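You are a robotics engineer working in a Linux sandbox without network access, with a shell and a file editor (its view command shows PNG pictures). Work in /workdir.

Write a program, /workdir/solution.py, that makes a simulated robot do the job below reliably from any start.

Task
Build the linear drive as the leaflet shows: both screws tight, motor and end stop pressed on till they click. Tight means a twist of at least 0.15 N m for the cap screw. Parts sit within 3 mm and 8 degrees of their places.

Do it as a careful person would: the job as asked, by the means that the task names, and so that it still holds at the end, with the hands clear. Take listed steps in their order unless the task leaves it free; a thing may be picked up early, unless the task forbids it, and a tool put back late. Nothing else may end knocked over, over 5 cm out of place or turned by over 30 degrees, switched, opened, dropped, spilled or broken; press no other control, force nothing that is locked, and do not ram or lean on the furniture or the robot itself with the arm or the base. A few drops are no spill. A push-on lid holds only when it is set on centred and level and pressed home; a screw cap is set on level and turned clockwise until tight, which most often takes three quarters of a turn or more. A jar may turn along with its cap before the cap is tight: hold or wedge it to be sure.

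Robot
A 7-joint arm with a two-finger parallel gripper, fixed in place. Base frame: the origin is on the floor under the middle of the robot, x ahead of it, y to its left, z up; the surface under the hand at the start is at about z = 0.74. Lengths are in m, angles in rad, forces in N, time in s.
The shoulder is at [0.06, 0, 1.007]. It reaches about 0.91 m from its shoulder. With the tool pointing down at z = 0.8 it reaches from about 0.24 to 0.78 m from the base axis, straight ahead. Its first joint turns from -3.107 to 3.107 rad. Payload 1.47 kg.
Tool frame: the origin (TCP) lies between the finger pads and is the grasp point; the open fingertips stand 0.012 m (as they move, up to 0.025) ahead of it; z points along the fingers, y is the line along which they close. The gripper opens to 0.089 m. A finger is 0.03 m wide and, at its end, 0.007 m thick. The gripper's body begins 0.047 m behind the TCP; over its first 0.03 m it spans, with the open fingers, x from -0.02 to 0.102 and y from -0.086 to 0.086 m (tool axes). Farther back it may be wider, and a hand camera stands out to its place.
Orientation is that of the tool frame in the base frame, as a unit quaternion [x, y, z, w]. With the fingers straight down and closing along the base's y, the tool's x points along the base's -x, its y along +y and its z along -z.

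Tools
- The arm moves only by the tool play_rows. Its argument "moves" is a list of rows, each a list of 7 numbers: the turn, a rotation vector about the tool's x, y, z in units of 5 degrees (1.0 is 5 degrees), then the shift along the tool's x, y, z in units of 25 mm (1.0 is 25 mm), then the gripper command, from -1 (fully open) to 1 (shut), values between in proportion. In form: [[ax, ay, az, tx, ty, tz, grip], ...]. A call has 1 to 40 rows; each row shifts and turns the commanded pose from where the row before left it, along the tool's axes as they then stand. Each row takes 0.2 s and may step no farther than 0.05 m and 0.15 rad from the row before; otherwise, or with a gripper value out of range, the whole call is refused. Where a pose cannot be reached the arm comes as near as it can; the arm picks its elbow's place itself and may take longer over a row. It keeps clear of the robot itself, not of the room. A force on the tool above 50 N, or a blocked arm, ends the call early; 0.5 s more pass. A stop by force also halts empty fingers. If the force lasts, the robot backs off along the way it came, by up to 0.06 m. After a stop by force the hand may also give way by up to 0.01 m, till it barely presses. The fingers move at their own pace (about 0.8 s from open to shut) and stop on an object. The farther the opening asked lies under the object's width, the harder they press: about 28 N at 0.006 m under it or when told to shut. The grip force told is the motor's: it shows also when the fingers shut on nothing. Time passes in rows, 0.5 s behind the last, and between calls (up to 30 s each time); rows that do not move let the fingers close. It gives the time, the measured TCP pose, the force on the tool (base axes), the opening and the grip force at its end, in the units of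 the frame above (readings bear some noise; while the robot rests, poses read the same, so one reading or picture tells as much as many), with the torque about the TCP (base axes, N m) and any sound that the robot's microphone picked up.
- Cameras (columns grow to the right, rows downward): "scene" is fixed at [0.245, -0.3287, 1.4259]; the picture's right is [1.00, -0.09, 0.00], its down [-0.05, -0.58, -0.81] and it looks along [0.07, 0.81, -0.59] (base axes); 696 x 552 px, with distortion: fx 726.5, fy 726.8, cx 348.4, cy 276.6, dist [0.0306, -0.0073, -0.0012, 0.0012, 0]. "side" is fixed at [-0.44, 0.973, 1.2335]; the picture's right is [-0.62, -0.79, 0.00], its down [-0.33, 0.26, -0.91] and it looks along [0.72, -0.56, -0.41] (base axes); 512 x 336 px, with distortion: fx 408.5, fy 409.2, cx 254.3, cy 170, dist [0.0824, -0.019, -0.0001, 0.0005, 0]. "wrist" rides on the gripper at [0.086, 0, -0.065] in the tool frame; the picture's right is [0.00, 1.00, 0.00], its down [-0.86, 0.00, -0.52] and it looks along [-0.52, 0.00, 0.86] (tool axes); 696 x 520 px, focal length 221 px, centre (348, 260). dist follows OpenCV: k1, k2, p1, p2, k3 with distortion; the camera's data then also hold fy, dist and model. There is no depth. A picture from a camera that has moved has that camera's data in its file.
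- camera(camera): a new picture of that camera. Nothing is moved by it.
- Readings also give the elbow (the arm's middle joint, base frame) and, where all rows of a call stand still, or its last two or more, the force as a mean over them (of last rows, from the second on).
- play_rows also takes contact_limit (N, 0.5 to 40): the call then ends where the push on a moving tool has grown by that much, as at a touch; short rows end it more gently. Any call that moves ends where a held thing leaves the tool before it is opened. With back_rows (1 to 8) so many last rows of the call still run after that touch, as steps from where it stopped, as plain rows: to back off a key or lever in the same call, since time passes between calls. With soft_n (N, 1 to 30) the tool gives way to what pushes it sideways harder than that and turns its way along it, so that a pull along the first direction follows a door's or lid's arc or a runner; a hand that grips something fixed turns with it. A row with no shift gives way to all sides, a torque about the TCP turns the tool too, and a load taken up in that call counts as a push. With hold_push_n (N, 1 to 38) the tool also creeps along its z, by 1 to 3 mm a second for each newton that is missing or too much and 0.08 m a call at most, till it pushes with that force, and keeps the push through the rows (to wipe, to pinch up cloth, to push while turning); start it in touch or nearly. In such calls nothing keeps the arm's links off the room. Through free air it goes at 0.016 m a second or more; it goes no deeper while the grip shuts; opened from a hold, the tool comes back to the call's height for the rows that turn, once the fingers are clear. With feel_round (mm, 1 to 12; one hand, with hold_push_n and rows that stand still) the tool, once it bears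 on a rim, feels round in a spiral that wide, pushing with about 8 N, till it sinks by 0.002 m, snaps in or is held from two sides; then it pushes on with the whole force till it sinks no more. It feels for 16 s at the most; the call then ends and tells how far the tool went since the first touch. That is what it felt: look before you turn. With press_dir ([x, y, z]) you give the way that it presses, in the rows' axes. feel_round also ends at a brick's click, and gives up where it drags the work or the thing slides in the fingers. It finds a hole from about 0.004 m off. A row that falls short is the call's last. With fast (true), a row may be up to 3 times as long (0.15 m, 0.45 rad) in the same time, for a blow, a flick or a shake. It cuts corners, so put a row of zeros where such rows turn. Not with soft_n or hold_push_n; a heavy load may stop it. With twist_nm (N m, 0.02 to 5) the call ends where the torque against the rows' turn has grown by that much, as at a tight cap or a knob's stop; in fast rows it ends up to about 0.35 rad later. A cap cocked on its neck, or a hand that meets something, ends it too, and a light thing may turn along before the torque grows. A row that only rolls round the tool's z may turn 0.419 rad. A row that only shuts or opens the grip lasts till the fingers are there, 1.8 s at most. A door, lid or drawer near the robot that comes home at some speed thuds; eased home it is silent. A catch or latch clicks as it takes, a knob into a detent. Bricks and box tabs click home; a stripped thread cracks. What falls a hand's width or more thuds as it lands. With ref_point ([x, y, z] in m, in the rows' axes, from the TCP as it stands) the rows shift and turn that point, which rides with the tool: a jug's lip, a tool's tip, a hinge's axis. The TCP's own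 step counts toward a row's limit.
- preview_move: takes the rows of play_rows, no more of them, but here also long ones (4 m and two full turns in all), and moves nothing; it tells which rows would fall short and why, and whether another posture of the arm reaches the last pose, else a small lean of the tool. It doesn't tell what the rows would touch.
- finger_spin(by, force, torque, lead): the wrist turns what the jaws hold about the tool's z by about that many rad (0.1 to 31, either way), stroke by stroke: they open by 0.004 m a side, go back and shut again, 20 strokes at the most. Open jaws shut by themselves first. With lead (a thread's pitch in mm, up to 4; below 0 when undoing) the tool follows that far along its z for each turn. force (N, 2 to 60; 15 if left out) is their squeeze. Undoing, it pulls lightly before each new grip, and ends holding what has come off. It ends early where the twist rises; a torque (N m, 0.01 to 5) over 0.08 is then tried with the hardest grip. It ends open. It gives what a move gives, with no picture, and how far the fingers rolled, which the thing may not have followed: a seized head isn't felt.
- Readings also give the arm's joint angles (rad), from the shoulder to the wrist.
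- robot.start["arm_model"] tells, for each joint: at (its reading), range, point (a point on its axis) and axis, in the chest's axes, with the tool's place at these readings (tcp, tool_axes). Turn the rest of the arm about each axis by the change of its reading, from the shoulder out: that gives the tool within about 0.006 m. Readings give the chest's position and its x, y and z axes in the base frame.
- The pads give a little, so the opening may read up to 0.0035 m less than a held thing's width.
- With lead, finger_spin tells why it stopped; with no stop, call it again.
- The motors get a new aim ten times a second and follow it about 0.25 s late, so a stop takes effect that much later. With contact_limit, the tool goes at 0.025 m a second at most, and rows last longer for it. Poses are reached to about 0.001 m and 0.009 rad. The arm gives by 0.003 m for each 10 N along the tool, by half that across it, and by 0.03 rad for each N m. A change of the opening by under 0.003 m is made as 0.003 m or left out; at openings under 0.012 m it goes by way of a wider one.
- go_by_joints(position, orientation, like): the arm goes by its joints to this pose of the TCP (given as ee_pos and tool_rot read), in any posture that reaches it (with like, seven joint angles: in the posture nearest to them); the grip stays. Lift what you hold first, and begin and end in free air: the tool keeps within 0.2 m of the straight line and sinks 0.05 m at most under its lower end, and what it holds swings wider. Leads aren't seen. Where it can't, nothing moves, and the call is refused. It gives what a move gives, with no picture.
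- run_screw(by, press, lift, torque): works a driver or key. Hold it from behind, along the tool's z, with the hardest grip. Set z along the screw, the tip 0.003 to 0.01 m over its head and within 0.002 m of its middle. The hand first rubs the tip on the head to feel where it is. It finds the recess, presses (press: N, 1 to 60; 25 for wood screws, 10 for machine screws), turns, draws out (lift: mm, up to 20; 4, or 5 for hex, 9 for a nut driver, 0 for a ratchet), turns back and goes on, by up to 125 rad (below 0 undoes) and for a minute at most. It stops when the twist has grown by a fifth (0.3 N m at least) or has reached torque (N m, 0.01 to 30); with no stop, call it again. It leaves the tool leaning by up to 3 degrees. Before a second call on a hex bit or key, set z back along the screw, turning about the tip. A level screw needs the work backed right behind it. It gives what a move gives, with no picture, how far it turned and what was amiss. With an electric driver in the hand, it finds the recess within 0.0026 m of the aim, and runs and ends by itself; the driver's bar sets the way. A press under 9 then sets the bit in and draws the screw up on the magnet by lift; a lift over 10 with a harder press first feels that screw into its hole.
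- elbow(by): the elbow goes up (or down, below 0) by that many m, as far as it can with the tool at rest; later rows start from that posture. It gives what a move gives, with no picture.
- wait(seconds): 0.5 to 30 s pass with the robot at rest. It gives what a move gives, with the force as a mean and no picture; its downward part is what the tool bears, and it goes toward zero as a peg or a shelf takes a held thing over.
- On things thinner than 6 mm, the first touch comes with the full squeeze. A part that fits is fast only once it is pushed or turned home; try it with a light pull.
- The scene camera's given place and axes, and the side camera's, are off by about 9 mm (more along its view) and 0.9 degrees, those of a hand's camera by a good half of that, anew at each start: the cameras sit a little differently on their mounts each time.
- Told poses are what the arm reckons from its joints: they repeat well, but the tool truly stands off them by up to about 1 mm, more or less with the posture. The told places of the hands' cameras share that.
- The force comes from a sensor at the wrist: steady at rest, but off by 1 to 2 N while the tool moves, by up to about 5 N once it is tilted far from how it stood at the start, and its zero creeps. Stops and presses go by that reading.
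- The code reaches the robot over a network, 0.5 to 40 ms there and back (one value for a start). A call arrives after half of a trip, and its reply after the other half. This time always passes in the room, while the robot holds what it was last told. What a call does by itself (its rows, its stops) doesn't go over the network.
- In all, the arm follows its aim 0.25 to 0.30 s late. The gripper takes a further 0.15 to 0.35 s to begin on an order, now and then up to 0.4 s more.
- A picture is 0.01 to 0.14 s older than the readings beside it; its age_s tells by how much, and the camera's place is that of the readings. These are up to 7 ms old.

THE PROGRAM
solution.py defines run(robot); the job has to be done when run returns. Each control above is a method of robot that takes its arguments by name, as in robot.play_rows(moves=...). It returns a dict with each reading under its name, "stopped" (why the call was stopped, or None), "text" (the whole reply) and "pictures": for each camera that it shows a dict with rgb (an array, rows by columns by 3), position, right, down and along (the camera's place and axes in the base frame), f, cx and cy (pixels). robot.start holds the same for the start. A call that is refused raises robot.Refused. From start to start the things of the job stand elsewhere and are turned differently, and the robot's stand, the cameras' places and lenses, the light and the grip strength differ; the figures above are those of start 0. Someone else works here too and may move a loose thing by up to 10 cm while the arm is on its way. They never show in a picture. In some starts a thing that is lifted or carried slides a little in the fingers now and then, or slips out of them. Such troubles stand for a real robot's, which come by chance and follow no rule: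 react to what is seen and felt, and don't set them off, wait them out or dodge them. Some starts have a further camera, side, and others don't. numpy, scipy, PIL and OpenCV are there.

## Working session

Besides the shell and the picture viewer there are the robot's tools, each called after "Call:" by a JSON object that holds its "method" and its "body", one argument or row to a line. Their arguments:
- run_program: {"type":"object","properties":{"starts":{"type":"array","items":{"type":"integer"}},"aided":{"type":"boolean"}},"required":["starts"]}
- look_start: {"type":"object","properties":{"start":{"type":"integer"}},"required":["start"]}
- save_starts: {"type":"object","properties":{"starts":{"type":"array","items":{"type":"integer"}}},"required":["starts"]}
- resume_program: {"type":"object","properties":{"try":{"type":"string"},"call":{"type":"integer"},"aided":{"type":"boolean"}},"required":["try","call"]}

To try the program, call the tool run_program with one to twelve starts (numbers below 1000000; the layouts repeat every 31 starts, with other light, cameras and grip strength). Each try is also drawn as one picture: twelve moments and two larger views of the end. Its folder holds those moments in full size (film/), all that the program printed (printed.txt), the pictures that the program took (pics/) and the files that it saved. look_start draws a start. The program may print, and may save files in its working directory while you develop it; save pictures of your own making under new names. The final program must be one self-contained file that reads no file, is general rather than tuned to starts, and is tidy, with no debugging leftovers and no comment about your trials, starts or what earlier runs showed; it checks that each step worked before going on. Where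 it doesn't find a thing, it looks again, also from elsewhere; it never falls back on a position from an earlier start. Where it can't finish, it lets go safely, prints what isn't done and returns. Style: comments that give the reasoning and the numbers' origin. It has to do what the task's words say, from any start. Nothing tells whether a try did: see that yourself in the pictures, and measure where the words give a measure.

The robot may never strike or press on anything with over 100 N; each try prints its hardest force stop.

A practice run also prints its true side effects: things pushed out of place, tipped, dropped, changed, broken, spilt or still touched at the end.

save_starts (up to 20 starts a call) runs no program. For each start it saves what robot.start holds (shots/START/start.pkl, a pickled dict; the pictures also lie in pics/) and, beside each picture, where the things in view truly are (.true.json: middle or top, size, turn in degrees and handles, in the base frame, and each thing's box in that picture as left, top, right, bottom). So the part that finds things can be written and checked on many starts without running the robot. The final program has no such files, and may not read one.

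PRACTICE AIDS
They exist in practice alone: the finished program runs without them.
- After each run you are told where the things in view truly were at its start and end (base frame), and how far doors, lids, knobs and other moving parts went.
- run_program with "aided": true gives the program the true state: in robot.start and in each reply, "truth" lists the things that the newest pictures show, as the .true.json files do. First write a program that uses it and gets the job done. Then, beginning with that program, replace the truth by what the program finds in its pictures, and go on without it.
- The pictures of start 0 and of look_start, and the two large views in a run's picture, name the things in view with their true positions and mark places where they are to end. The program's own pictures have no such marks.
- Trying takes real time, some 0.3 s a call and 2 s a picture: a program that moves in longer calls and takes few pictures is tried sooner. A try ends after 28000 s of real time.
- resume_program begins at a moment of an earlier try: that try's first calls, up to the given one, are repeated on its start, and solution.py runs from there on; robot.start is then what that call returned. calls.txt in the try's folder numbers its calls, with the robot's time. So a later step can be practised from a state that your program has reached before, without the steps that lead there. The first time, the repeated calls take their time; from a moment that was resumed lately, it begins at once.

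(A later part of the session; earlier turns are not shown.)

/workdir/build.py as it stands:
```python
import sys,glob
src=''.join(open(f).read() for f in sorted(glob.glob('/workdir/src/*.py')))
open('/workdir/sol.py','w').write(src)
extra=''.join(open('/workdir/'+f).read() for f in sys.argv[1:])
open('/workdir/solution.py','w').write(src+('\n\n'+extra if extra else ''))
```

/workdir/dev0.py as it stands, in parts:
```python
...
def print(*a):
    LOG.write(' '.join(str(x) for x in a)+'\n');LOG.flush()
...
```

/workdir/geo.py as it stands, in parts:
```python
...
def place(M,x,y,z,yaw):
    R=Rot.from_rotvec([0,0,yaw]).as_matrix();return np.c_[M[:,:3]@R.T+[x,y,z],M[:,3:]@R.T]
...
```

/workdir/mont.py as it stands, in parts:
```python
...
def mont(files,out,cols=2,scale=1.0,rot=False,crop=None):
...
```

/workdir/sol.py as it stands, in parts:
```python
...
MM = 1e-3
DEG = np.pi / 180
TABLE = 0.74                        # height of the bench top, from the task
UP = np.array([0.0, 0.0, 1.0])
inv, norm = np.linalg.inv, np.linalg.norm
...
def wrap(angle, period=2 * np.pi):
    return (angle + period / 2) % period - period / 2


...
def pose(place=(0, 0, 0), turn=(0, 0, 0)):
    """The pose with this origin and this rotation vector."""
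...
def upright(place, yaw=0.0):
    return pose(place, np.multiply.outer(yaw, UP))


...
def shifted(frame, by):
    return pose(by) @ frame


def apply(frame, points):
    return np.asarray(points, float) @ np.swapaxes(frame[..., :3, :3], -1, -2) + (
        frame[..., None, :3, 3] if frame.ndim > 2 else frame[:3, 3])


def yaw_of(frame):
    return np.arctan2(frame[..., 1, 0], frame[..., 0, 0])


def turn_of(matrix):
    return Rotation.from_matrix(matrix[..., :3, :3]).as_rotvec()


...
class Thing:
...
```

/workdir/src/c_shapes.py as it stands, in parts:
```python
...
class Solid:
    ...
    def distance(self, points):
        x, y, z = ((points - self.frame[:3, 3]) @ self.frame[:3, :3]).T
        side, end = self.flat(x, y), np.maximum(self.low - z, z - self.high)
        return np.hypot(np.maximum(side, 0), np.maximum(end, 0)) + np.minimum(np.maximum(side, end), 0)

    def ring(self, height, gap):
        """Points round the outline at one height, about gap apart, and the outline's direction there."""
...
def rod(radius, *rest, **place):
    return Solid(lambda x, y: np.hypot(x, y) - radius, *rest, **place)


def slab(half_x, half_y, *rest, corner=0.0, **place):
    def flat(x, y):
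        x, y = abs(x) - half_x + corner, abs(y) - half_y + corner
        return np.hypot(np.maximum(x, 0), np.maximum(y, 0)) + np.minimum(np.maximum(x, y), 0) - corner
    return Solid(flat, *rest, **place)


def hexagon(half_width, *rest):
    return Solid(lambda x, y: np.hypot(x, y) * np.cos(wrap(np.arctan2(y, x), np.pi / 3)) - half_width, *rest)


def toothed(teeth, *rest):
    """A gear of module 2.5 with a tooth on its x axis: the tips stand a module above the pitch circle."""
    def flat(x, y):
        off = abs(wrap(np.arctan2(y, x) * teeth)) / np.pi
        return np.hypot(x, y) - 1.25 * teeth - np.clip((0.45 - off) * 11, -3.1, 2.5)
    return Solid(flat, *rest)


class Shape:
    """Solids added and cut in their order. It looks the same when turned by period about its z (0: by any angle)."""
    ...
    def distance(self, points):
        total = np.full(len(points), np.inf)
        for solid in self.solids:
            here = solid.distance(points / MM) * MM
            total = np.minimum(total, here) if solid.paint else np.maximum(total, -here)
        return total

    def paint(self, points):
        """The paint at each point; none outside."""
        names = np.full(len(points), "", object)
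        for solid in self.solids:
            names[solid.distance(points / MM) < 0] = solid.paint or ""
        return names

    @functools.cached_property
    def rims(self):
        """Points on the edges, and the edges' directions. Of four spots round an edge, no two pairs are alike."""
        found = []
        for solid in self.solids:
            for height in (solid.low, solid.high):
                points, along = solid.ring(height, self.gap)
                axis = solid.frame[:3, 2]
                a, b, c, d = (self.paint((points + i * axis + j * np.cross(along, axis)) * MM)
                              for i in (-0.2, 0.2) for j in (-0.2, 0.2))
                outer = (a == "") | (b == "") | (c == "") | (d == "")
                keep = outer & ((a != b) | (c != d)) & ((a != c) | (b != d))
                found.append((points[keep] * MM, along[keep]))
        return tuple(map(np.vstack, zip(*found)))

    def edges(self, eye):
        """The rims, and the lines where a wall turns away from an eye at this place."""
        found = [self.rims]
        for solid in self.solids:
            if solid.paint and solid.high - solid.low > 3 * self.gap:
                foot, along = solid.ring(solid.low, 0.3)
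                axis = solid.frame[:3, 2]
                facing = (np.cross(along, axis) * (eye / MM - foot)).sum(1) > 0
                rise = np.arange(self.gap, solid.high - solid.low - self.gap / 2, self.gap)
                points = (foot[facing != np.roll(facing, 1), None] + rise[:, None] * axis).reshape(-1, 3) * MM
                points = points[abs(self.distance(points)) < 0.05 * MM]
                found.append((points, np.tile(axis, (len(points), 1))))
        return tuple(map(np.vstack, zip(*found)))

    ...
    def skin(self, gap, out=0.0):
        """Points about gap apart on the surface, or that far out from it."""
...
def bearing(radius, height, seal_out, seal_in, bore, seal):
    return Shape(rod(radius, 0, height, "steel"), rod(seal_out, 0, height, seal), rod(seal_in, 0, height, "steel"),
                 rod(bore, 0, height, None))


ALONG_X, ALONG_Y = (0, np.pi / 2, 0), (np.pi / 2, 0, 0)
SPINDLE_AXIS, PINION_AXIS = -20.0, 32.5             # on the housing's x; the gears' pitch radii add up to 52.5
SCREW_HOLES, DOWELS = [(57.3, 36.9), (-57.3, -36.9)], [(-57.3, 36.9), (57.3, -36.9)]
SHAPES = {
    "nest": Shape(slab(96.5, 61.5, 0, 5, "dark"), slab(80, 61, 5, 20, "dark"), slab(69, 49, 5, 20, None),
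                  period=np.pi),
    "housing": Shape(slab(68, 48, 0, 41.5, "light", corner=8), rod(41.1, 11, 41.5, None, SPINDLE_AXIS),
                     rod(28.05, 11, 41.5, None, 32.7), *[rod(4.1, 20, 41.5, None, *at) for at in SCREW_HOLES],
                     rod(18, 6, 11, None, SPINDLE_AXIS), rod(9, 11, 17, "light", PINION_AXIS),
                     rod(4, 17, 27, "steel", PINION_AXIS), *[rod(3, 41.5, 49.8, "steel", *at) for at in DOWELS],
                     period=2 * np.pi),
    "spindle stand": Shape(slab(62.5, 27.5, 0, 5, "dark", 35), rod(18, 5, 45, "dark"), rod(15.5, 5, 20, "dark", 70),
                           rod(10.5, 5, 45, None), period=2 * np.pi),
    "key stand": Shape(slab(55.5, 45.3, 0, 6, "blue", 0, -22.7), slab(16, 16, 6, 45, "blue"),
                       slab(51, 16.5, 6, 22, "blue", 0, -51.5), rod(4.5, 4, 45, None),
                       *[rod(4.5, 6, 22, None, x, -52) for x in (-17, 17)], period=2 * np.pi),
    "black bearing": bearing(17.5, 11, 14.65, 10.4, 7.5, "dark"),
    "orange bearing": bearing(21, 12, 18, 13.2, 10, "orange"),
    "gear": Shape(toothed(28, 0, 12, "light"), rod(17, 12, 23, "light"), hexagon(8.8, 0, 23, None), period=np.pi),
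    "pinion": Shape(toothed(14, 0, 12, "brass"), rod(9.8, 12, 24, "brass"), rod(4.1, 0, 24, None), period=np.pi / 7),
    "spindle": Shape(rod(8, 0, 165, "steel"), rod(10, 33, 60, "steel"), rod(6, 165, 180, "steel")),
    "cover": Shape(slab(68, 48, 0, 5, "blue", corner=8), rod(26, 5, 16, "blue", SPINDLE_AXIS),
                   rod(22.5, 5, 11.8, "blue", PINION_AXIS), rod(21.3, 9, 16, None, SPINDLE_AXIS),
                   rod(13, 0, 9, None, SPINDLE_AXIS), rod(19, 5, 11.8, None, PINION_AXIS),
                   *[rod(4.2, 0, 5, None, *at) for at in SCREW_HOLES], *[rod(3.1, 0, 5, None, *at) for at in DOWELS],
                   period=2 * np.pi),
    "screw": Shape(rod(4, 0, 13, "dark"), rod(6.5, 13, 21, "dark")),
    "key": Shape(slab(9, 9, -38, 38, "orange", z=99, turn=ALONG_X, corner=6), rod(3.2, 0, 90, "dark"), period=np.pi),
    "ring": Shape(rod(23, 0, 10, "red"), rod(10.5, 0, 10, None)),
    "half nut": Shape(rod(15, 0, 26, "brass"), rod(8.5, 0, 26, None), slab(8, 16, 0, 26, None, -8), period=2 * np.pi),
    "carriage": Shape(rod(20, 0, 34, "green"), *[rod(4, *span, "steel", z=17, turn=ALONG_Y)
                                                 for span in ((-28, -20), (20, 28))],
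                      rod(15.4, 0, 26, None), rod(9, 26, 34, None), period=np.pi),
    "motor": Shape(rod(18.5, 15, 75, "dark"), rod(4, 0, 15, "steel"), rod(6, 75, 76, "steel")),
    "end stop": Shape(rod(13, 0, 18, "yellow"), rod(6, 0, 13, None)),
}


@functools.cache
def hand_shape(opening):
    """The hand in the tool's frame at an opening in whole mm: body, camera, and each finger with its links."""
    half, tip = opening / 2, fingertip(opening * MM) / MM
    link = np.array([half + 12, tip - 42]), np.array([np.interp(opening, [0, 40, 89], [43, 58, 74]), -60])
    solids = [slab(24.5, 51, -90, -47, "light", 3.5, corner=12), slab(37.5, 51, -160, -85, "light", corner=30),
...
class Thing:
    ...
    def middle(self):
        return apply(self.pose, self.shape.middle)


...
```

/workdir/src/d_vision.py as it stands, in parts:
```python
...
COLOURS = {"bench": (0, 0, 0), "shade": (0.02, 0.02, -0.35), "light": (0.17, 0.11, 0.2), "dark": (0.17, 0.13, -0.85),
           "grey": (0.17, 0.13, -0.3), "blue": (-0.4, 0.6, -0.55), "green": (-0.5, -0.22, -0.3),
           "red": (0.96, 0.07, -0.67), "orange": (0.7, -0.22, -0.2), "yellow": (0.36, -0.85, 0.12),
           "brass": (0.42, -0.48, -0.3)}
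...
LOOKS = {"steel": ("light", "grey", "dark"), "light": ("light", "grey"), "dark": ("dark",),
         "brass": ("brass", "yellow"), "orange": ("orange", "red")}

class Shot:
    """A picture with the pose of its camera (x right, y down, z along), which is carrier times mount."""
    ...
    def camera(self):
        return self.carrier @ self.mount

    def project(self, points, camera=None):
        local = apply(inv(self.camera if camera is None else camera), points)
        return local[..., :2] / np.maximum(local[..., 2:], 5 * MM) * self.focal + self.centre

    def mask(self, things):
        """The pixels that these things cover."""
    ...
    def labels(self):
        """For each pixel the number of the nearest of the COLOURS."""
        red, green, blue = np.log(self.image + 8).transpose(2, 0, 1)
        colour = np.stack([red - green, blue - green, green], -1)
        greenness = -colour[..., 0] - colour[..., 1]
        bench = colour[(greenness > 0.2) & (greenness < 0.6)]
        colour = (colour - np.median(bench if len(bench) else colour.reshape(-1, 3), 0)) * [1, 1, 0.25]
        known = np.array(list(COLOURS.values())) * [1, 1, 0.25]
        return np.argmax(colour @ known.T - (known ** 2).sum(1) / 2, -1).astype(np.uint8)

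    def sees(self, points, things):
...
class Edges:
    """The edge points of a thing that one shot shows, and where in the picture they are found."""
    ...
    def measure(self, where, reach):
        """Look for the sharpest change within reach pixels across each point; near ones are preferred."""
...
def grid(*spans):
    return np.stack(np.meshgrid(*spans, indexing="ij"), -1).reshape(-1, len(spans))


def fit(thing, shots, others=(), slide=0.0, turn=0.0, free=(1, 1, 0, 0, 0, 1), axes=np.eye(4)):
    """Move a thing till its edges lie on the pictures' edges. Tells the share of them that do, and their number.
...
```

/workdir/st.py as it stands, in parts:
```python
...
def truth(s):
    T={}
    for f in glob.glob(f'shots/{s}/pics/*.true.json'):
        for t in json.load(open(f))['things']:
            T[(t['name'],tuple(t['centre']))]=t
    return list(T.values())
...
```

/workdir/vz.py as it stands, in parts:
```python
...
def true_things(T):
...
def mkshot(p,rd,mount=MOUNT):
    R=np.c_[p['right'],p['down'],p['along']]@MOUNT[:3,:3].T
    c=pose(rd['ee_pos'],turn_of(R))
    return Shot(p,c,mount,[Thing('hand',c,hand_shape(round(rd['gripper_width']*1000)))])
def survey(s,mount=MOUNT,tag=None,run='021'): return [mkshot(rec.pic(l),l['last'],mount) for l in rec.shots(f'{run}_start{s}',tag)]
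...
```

View /workdir/v/ma.png

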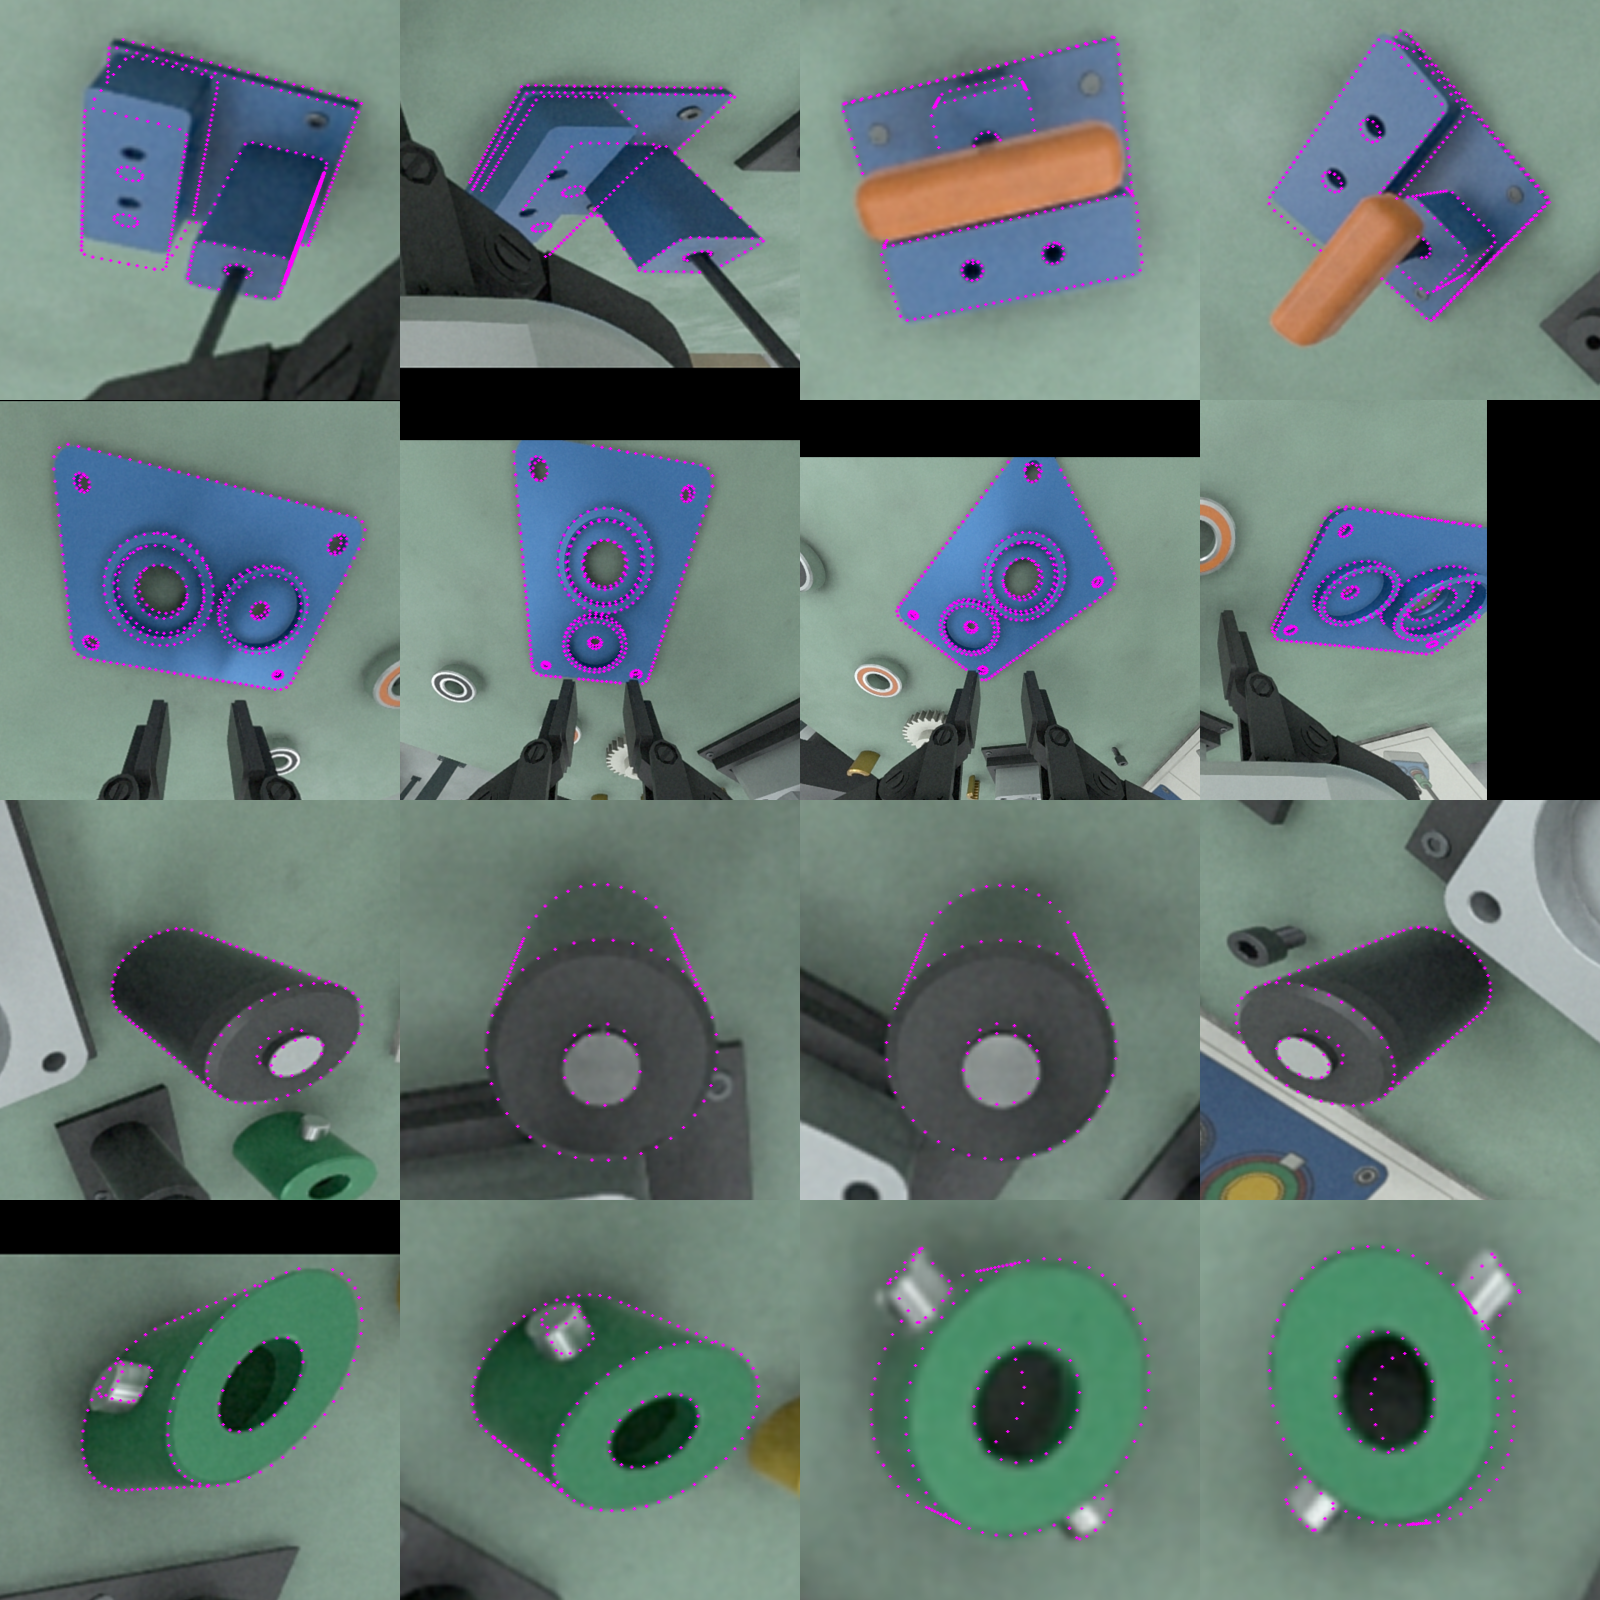

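View /workdir/v/mb.png

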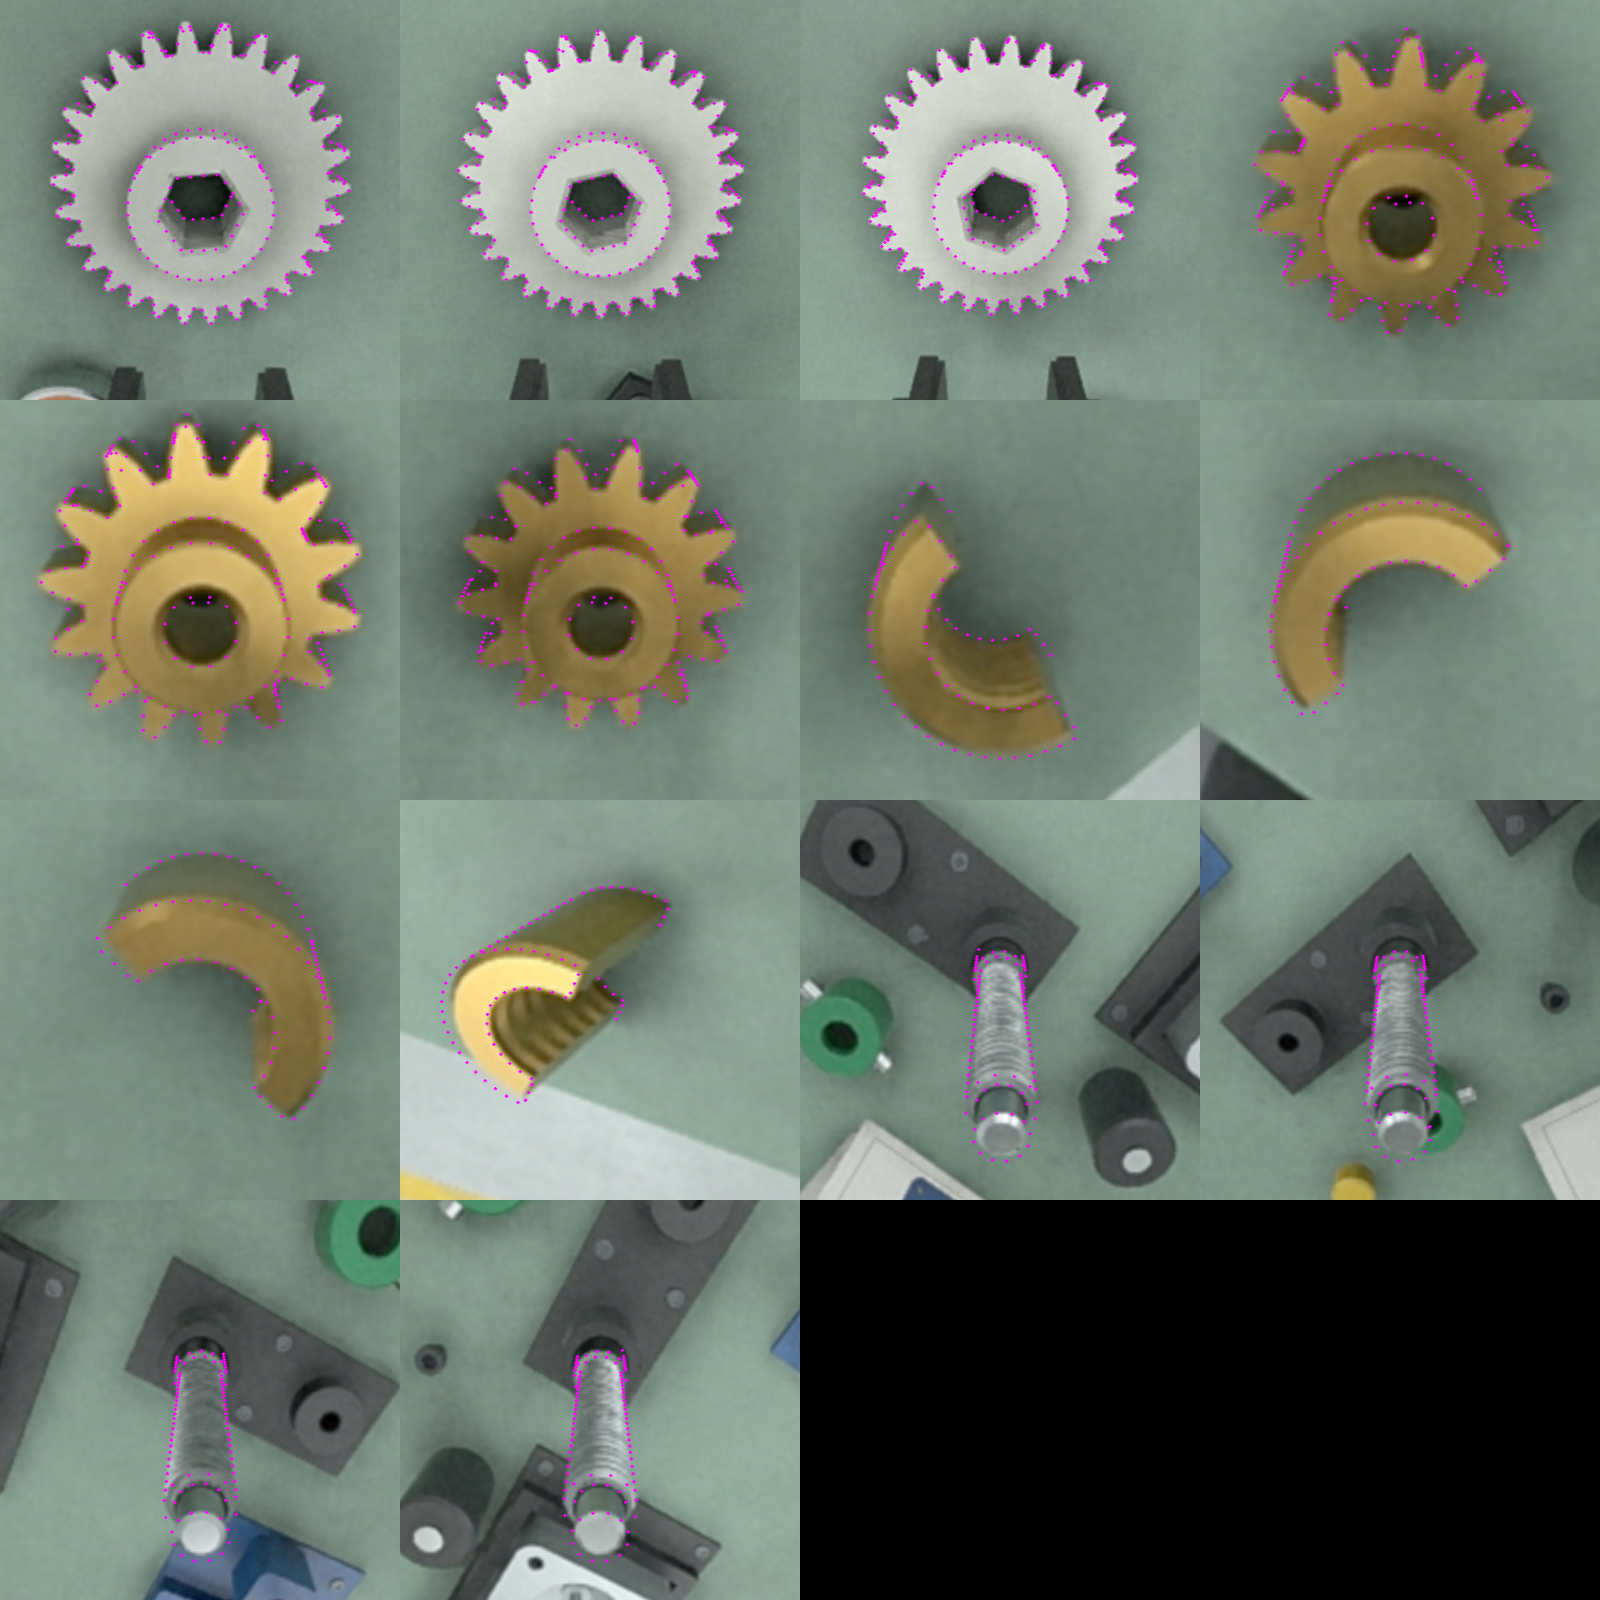

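```bash
cd /workdir && python - <<'E'
s=open('/workdir/src/c_shapes.py').read()
a=s.index('''        """Points on the edges, and the edges' directions.''');b=s.index("    def edges(self, eye):")
s=s[:a]+'''        """Points on the edges and the edges' directions: of four spots round such a point, one lies in the part,
        or two of different paint."""
        found = []
        for solid in self.solids:
            for height in (solid.low, solid.high):
                points, along = solid.ring(height, self.gap)
                axis = solid.frame[:3, 2]
                spots = np.sort([self.paint((points + i * axis + j * np.cross(along, axis)) * MM)
                                 for i in (-0.2, 0.2) for j in (-0.2, 0.2)], 0)
                keep = (spots[1] == "") & (spots[2] != spots[3])
                found.append((points[keep] * MM, along[keep]))
        return tuple(map(np.vstack, zip(*found)))

'''+s[b:]
s=s.replace("np.clip((0.45 - off) * 11, -3.1, 2.5)","np.clip((0.4 - off) * 10, -3.1, 2.3)")
a=s.index('SHAPES = {');b=s.index("@functools.cache\ndef hand_shape")
s=s[:a]+'''SHAPES = {
    "nest": Shape(slab(97.5, 61.5, 0, 5, "dark"), slab(77.6, 58, 5, 17.5, "dark"), slab(69, 49, 5, 17.5, None),
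                  period=np.pi),
    "housing": Shape(slab(68, 48, 0, 41.5, "light", corner=8), rod(41.1, 11, 41.5, None, SPINDLE_AXIS),
                     rod(28.05, 11, 41.5, None, 32.7), *[rod(4.1, 20, 41.5, None, *at) for at in SCREW_HOLES],
                     rod(18, 6, 11, None, SPINDLE_AXIS), rod(9, 11, 17, "light", PINION_AXIS),
                     rod(4, 17, 27, "steel", PINION_AXIS), *[rod(3, 41.5, 49.8, "steel", *at) for at in DOWELS],
                     period=2 * np.pi),
    "leaflet": Shape(slab(210, 1, 0, 306, "light", turn=(-np.pi / 6, 0, 0)), period=2 * np.pi),
    "spindle stand": Shape(slab(62.8, 27.8, 0, 5, "dark", 35), rod(17, 5, 47, "dark"), rod(16.5, 5, 23, "dark", 70),
                           rod(11, 5, 47, None), rod(5, 5, 23, None, 70), period=2 * np.pi),
    "key stand": Shape(slab(55.8, 46.8, 0, 4, "blue", 0, -24.8), slab(17.4, 17.4, 4, 43.7, "blue", corner=4),
                       slab(53, 18, 4, 20, "blue", 0, -51, corner=4), rod(5, 4, 43.7, None),
                       *[rod(4.5, 4, 20, None, x, -51) for x in (-17.5, 17.5)], period=2 * np.pi),
    "black bearing": bearing(17.5, 11, 14.65, 10.4, 7.5, "dark"),
    "orange bearing": bearing(21, 12, 18, 13.2, 10, "orange"),
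    "gear": Shape(toothed(28, 0, 12, "light"), rod(16.9, 12, 23, "light"), hexagon(8.8, 0, 23, None), period=np.pi),
    "pinion": Shape(toothed(14, 0, 12, "brass"), rod(9.8, 12, 24, "brass"), rod(4.1, 0, 24, None), period=np.pi / 7),
    "spindle": Shape(rod(8, 0, 166.5, "steel"), rod(10, 33, 61, "steel"), rod(6, 166.5, 178.7, "steel"),
                     rod(4.7, 178.7, 180, "steel")),
    "cover": Shape(slab(68, 48, 0, 5, "blue", corner=8), rod(25.7, 5, 15.3, "blue", SPINDLE_AXIS),
                   rod(22.3, 5, 11.4, "blue", PINION_AXIS), rod(21.3, 9, 15.3, None, SPINDLE_AXIS),
                   rod(13, 0, 9, None, SPINDLE_AXIS), rod(19.2, 5, 11.4, None, PINION_AXIS),
                   rod(4.8, 0, 5, None, PINION_AXIS), *[rod(4.2, 0, 5, None, *at) for at in SCREW_HOLES],
                   *[rod(3.1, 0, 5, None, *at) for at in DOWELS], period=2 * np.pi),
    "screw": Shape(rod(4, 0, 13, "dark"), rod(6.5, 13, 21, "dark")),
    "key": Shape(slab(9.2, 9, -36.3, 36.3, "orange", z=98, turn=ALONG_X, corner=5), rod(3.4, 0, 90, "dark"),
                 period=np.pi),
    "ring": Shape(rod(23, 0, 10, "red"), rod(10.5, 0, 10, None)),
    "half nut": Shape(rod(14.9, 0, 24, "brass"), rod(13.3, 24, 26, "brass"), rod(8.8, 0, 26, None),
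                      slab(8, 16, 0, 26, None, -8), period=2 * np.pi),
    "carriage": Shape(rod(20, 0, 33.3, "green"), rod(15.4, 0, 26, None), rod(8.8, 26, 33.3, None),
                      *[rod(4, *span, "steel", z=17, turn=ALONG_Y) for span in ((-27.5, -20), (20, 27.5))],
                      period=np.pi),
    "motor": Shape(rod(18.6, 15.5, 71, "dark"), rod(16.6, 71, 73, "dark"), rod(4, 0, 15.5, "steel"),
                   rod(6, 73, 76, "steel")),
    "end stop": Shape(rod(13, 0, 18, "yellow"), rod(6, 0, 13, None)),
}


'''+s[b:]
open('/workdir/src/c_shapes.py','w').write(s)
E
cat >> src/d_vision.py <<'E'


def looks_like(paint):
    return np.isin(list(COLOURS), LOOKS.get(paint, (paint,)))


def colour_scores(shape, stance, places, shots):
    """How well the colours fit a shape at each place: its paint on it, and none of its paints round it."""
    gap = np.clip(shape.size / 12, 2 * MM, 0.02)
    plumb = np.linspace(-1, 1, 41)[:, None] * shape.size * stance[2, :3]

    def clear(points, offsets):
        return shape.distance((points[:, None] + offsets).reshape(-1, 3)).reshape(len(points), -1).min(1)

    on, beside = shape.skin(gap, -0.5 * MM), shape.skin(gap, gap)
    on, beside = on[clear(on, plumb[21:]) > -0.6 * MM], beside[clear(beside, plumb) > gap / 2]
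    on, beside = (p[np.random.default_rng(0).permutation(len(p))[:30]] for p in (on, beside))
    paints = np.array([looks_like(paint) for paint in shape.paint(on)])
    table = np.vstack([paints / len(on), np.tile(~paints.any(0), (len(beside), 1)) / len(beside)])
    table = np.c_[table, np.zeros(len(table))]
    points = apply(stance, np.vstack([on, beside]))
    total, weight = 0, 0.15
    for shot in shots:
        labels = shot.label_at(np.float32(places[:, None] + points))
        nearness = 0.3 / norm(places - shot.camera[:3, 3], axis=1)
        total = total + table[np.arange(len(points)), labels].sum(1) * nearness
        weight = weight + (labels < len(COLOURS)).mean(1) * nearness
    return total / weight - 1


def guesses(name, shots, others, centre, radius, stances=(np.eye(4),), count=4):
    """The likeliest poses of a thing on the bench within radius of centre, by colour alone; the best first."""
    shape = SHAPES[name]
    step = np.clip(shape.size / 10, 2.5 * MM, 0.012)
    span = np.arange(-radius, radius, step)
    places = grid(span, span, [0]) + [*centre[:2], TABLE]
    # Worth a closer look are only places where most shots show the main paint, and something else beside it.
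    votes, voters = 0, 0
    for shot in shots:
        size = int(1.5 * shape.size * shot.focal / (shot.camera[2, 3] - TABLE)) + 1
        share = cv2.blur(np.float32(np.append(looks_like(shape.solids[0].paint), 0)[shot.labels]), (size, size))
        x, y = np.int32(np.clip(shot.project(places + UP * shape.middle[2]), 0, shot.bounds)).T
        seen = shot.labels[y, x] < len(COLOURS)
        votes, voters = votes + (seen & (abs(share[y, x] - 0.5) < 0.48)), voters + seen
    places = places[(votes > 0.5 * voters) & (norm((places - centre)[:, :2], axis=1) < radius)]
    found = []
    for stance in stances if len(places) else ():
        period = shape.period if stance[2, 2] > 0.99 else 2 * np.pi
        for yaw in np.arange(0, period + 1e-6, 20 * DEG):
            turned = upright((0, 0, 0), yaw) @ stance
            spots = places - apply(turned, shape.middle) * [1, 1, 0]
            scores = colour_scores(shape, turned, spots, shots)
            found += [(scores[i], shifted(turned, spots[i])) for i in np.argsort(-scores)[:300]]
    chosen, body = [], shape.skin(shape.size / 6, -0.5 * MM)
    for score, where in sorted(found, key=lambda pair: -pair[0]):
        points = apply(where, body)
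        if all(norm(points - apply(other, body), axis=1).mean() > shape.size / 3 for _, other in chosen) and (
                distance(others, points, MM) < -2 * MM).mean() < 0.05:
            chosen.append((score, where))
            if len(chosen) == count:
                break
    return chosen
E
python - <<'E'
s=open('/workdir/src/d_vision.py').read()
s=s.replace('''        """For each pixel the number of the nearest of the COLOURS."""''','''        """For each pixel the number of the nearest of the COLOURS; one more on the hand and the picture's border."""''')
s=s.replace('''        return np.argmax(colour @ known.T - (known ** 2).sum(1) / 2, -1).astype(np.uint8)
''','''        labels = np.argmax(colour @ known.T - (known ** 2).sum(1) / 2, -1).astype(np.uint8)
        labels[cv2.dilate(np.uint8(self.mask(self.hand)), np.ones((9, 9))) > 0] = len(COLOURS)
        labels[[0, -1]] = labels[:, [0, -1]] = len(COLOURS)
        return labels

    def label_at(self, points):
        x, y = np.moveaxis(np.int32(np.clip(self.project(points) + 0.5, 0, self.bounds)), -1, 0)
        return self.labels[y, x]
''')
open('/workdir/src/d_vision.py','w').write(s)
E
python build.py; cat > t3.py <<'E'
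from vz import *
pal=np.array([(120,160,120),(70,100,70),(255,255,255),(0,0,0),(130,130,130),(255,0,0),(0,255,0),(0,0,255),(0,128,255),(0,255,255),(0,110,160),(255,0,255)],np.uint8)
ims=[]
for s,k in ((0,4),(30,11),(22,4)):
    sh=survey(s)[k];ims+=[np.uint8(sh.image[...,::-1]),pal[sh.labels]]
mont.mont(ims,'v/m.png',2,1.1)
E
python t3.py
```

```text
(no output)
```

View /workdir/v/m.png

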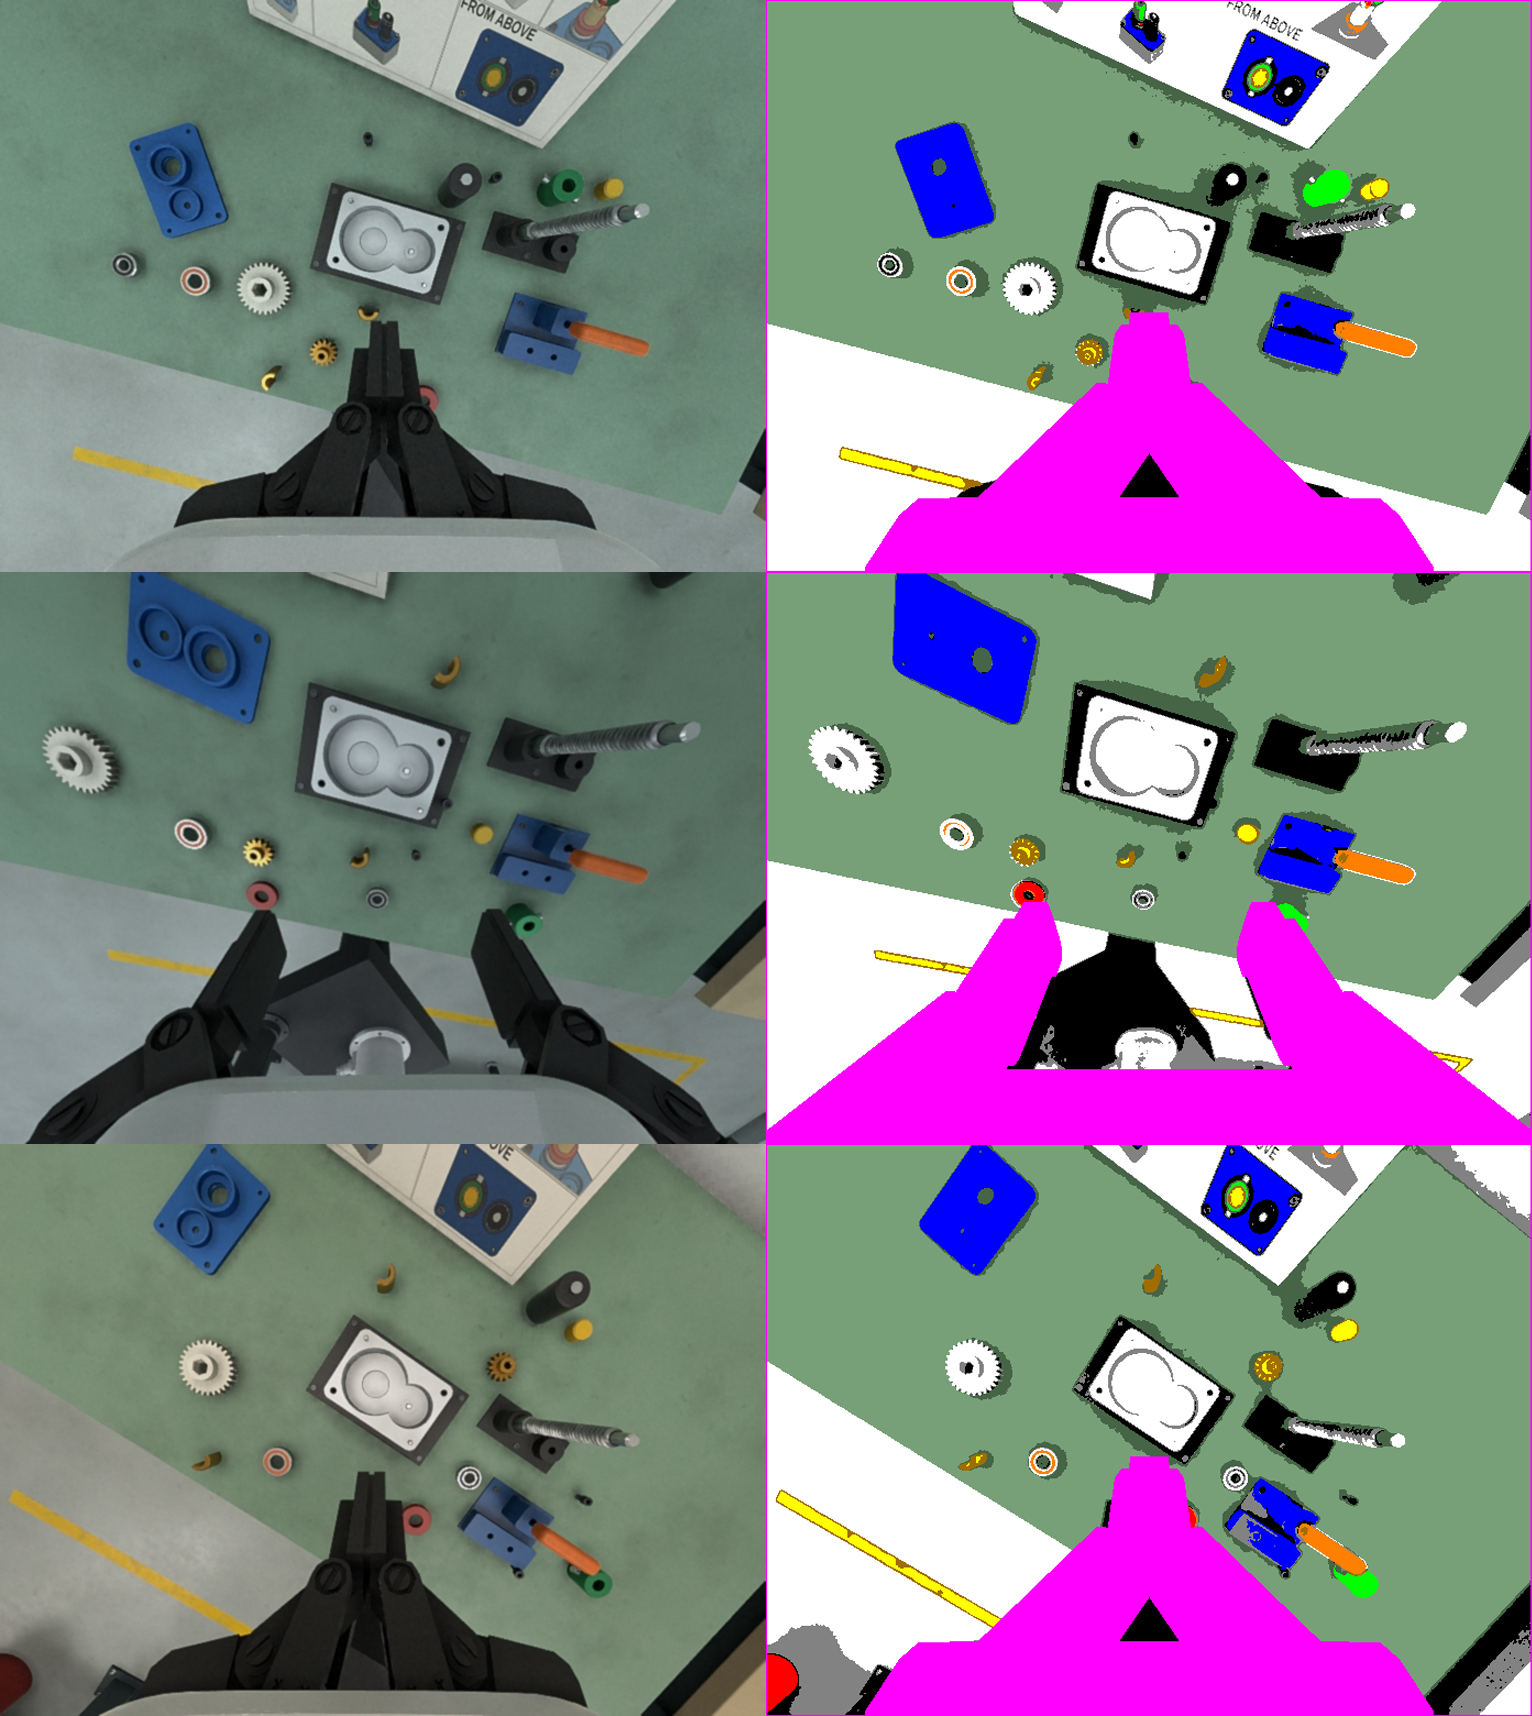

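```bash
cd /workdir && python - <<'E'
s=open('/workdir/src/d_vision.py').read()
s=s.replace('''"blue": (-0.4, 0.6, -0.55), "green"''','''"blue": (-0.45, 0.63, -0.55), "pale blue": (-0.15, 0.45, -0.45),
           "green"''').replace('''"orange": ("orange", "red")}''','''"orange": ("orange", "red"), "blue": ("blue", "pale blue")}''')
s+='''

def calibrate(housing, shots, others=()):
    """Find the camera's true mount: the one with which all shots show the housing in the same place."""
    seen = []
    for shot in shots:
        alone = Thing("housing", housing.pose)
        share, count = fit(alone, [shot], others, 0.016, 3 * DEG, free=(1, 1, 1, 0, 0, 1))
        if share > 0.45 and count > 120:
            seen.append(Edges(shot, alone, others))
            seen[-1].measure(alone.pose, 1.5)
    start, mount = housing.pose, shots[0].mount

    def moved(x):
        return start @ pose([*x[:2] * MM, 0], UP * x[2] * MM), mount @ pose(x[3:6] * MM, x[6:] * MM)

    def misses(x):
        where, mounted = moved(x)
        return np.concatenate([e.misses(where, mounted) for e in seen] + [x / 10])

    values = np.zeros(9)
    for scale in (3, 0.5, 0.4, 0.4):
        values = least_squares(misses, values, loss="cauchy", f_scale=scale).x
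        housing.pose, found = moved(values)
        for shot in shots:
            shot.mount = found
        for e in seen:
            e.measure(housing.pose, 1.5)
    return found, len(seen)


def find(name, shots, others, centre, radius, stances=(np.eye(4),)):
    """The best match for a thing among its likeliest places, and its score: colours and edges count alike."""
    best = 0.0, None
    found = guesses(name, shots, others, centre, radius, stances)
    for colour, where in found:
        if colour > 0.5 * found[0][0]:
            thing = Thing(name, where)
            score = colour + settle(thing, shots, others)
            best = max(best, (score, thing), key=lambda pair: pair[0])
    return best


def settle(thing, shots, others, slide=4 * MM):
    """Fit a roughly placed thing to the three nearest shots that show it, also turned half round."""
    shape = thing.shape
    shots = [s for s in shots if (s.label_at(apply(thing.pose, shape.hulls[0])) < len(COLOURS)).mean() > 0.7]
    shots = sorted(shots, key=lambda shot: norm(shot.camera[:3, 3] - thing.middle))[:3]
    period = shape.period if thing.pose[2, 2] > 0.99 else 2 * np.pi
    tries = []
    for angle in (0, np.pi) if period > 4 else (0,):
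        trial = Thing(thing.name, upright(thing.middle, angle) @ pose(-thing.middle) @ thing.pose)
        share, count = fit(trial, shots, others, max(slide, shape.size / 12), min(period / 2, 15 * DEG),
                           free=(1, 1, 0, 0, 0, period > 0))
        tries.append((share * count / (count + 10), trial.pose))
    share, thing.pose = max(tries, key=lambda pair: pair[0])
    return share
'''
open('/workdir/src/d_vision.py','w').write(s)
E
python build.py; cat > t4.py <<'E'
from vz import *
import time,sys
def fixed(p):
    return Shot(p,pose(p['position'],turn_of(np.c_[p['right'],p['down'],p['along']])),np.eye(4))
for s in range(int(sys.argv[1]),31,2):
    S=st.start(s);P=S['pictures'];TT=true_things(st.truth(s));H=[t for t in TT if t.name=='housing'][0]
    t0=time.time();out=[]
    for name,sh in (('scene',[fixed(P['scene'])]),('wrist',[mkshot(P['wrist'],S)])):
        sc,t=find('housing',sh,[],np.array([.06,0,0]),.8)
        out.append('%s %.2f'%(name,sc)+(' err %5.0f %4.0f'%(norm((t.pose-H.pose)[:3,3])*1e3,np.degrees(wrap(yaw_of(t.pose)-yaw_of(H.pose)))) if t else ''))
    print(s,*out,'%.1f'%(time.time()-t0),flush=True)
E
(python t4.py 0 > a.txt & python t4.py 1 > b.txt; wait); cat a.txt b.txt
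```

```text
0 scene 0.00 wrist 0.51 err   381   -0 2.3Traceback (most recent call last):
  File "/workdir/t4.py", line 6, in <module>
    S=st.start(s);P=S['pictures'];TT=true_things(st.truth(s));H=[t for t in TT if t.name=='housing'][0]
                                                                ~~~~~~~~~~~~~~~~~~~~~~~~~~~~~~~~~~~~^^^
IndexError: list index out of range
Traceback (most recent call last):
  File "/workdir/t4.py", line 6, in <module>
    S=st.start(s);P=S['pictures'];TT=true_things(st.truth(s));H=[t for t in TT if t.name=='housing'][0]
                                                                ~~~~~~~~~~~~~~~~~~~~~~~~~~~~~~~~~~~~^^^
IndexError: list index out of range
```

```bash
cd /workdir && cat >> vz.py <<'E'
def fixed(p):
    return Shot(p,pose(p['position'],turn_of(np.c_[p['right'],p['down'],p['along']])),np.eye(4))
def true_H(TT):
    for n,off in (('housing',(0,0,0)),('spindle',(.16,.06,0)),('key',(.255,-.035,-.001))):
        for t in TT:
            if t.name==n: return t.pose@pose(-np.array(off))
pal=np.array([(120,160,120),(70,100,70),(255,255,255),(0,0,0),(130,130,130),(255,0,0),(255,150,100),(0,255,0),(0,0,255),(0,128,255),(0,255,255),(0,110,160),(255,0,255)],np.uint8)
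E
cat > t3.py <<'E'
from vz import *
ims=[]
for s in (0,1,2):
    P=st.start(s)['pictures']
    sh=fixed(P['scene']);w=mkshot(P['wrist'],st.start(s));ims+=[np.uint8(sh.image[...,::-1]),pal[sh.labels],pal[w.labels]]
    print(true_H(true_things(st.truth(s)))[:3,3],[(round(a,2),b[:3,3]) for a,b in guesses('housing',[sh],[],np.array([.06,0,0]),.8)])
mont.mont(ims,'v/m.png',3,.75)
E
python t3.py
```

```text
[0.339 0.481 0.745] [(np.float64(-0.01), array([0.364, 0.52 , 0.74 ])), (np.float64(-0.02), array([0.316, 0.496, 0.74 ])), (np.float64(-0.03), array([0.136, 0.52 , 0.74 ])), (np.float64(-0.04), array([0.328, 0.556, 0.74 ]))]
[0.41  0.481 0.745] [(np.float64(0.02), array([0.052, 0.376, 0.74 ])), (np.float64(-0.01), array([0.364, 0.508, 0.74 ])), (np.float64(-0.05), array([0.472, 0.664, 0.74 ])), (np.float64(-0.05), array([-0.02 ,  0.448,  0.74 ]))]
[0.339 0.481 0.745] [(np.float64(-0.02), array([ 0.556, -0.044,  0.74 ])), (np.float64(-0.02), array([0.316, 0.496, 0.74 ])), (np.float64(-0.03), array([-0.14 ,  0.508,  0.74 ])), (np.float64(-0.04), array([0.028, 0.34 , 0.74 ]))]
```

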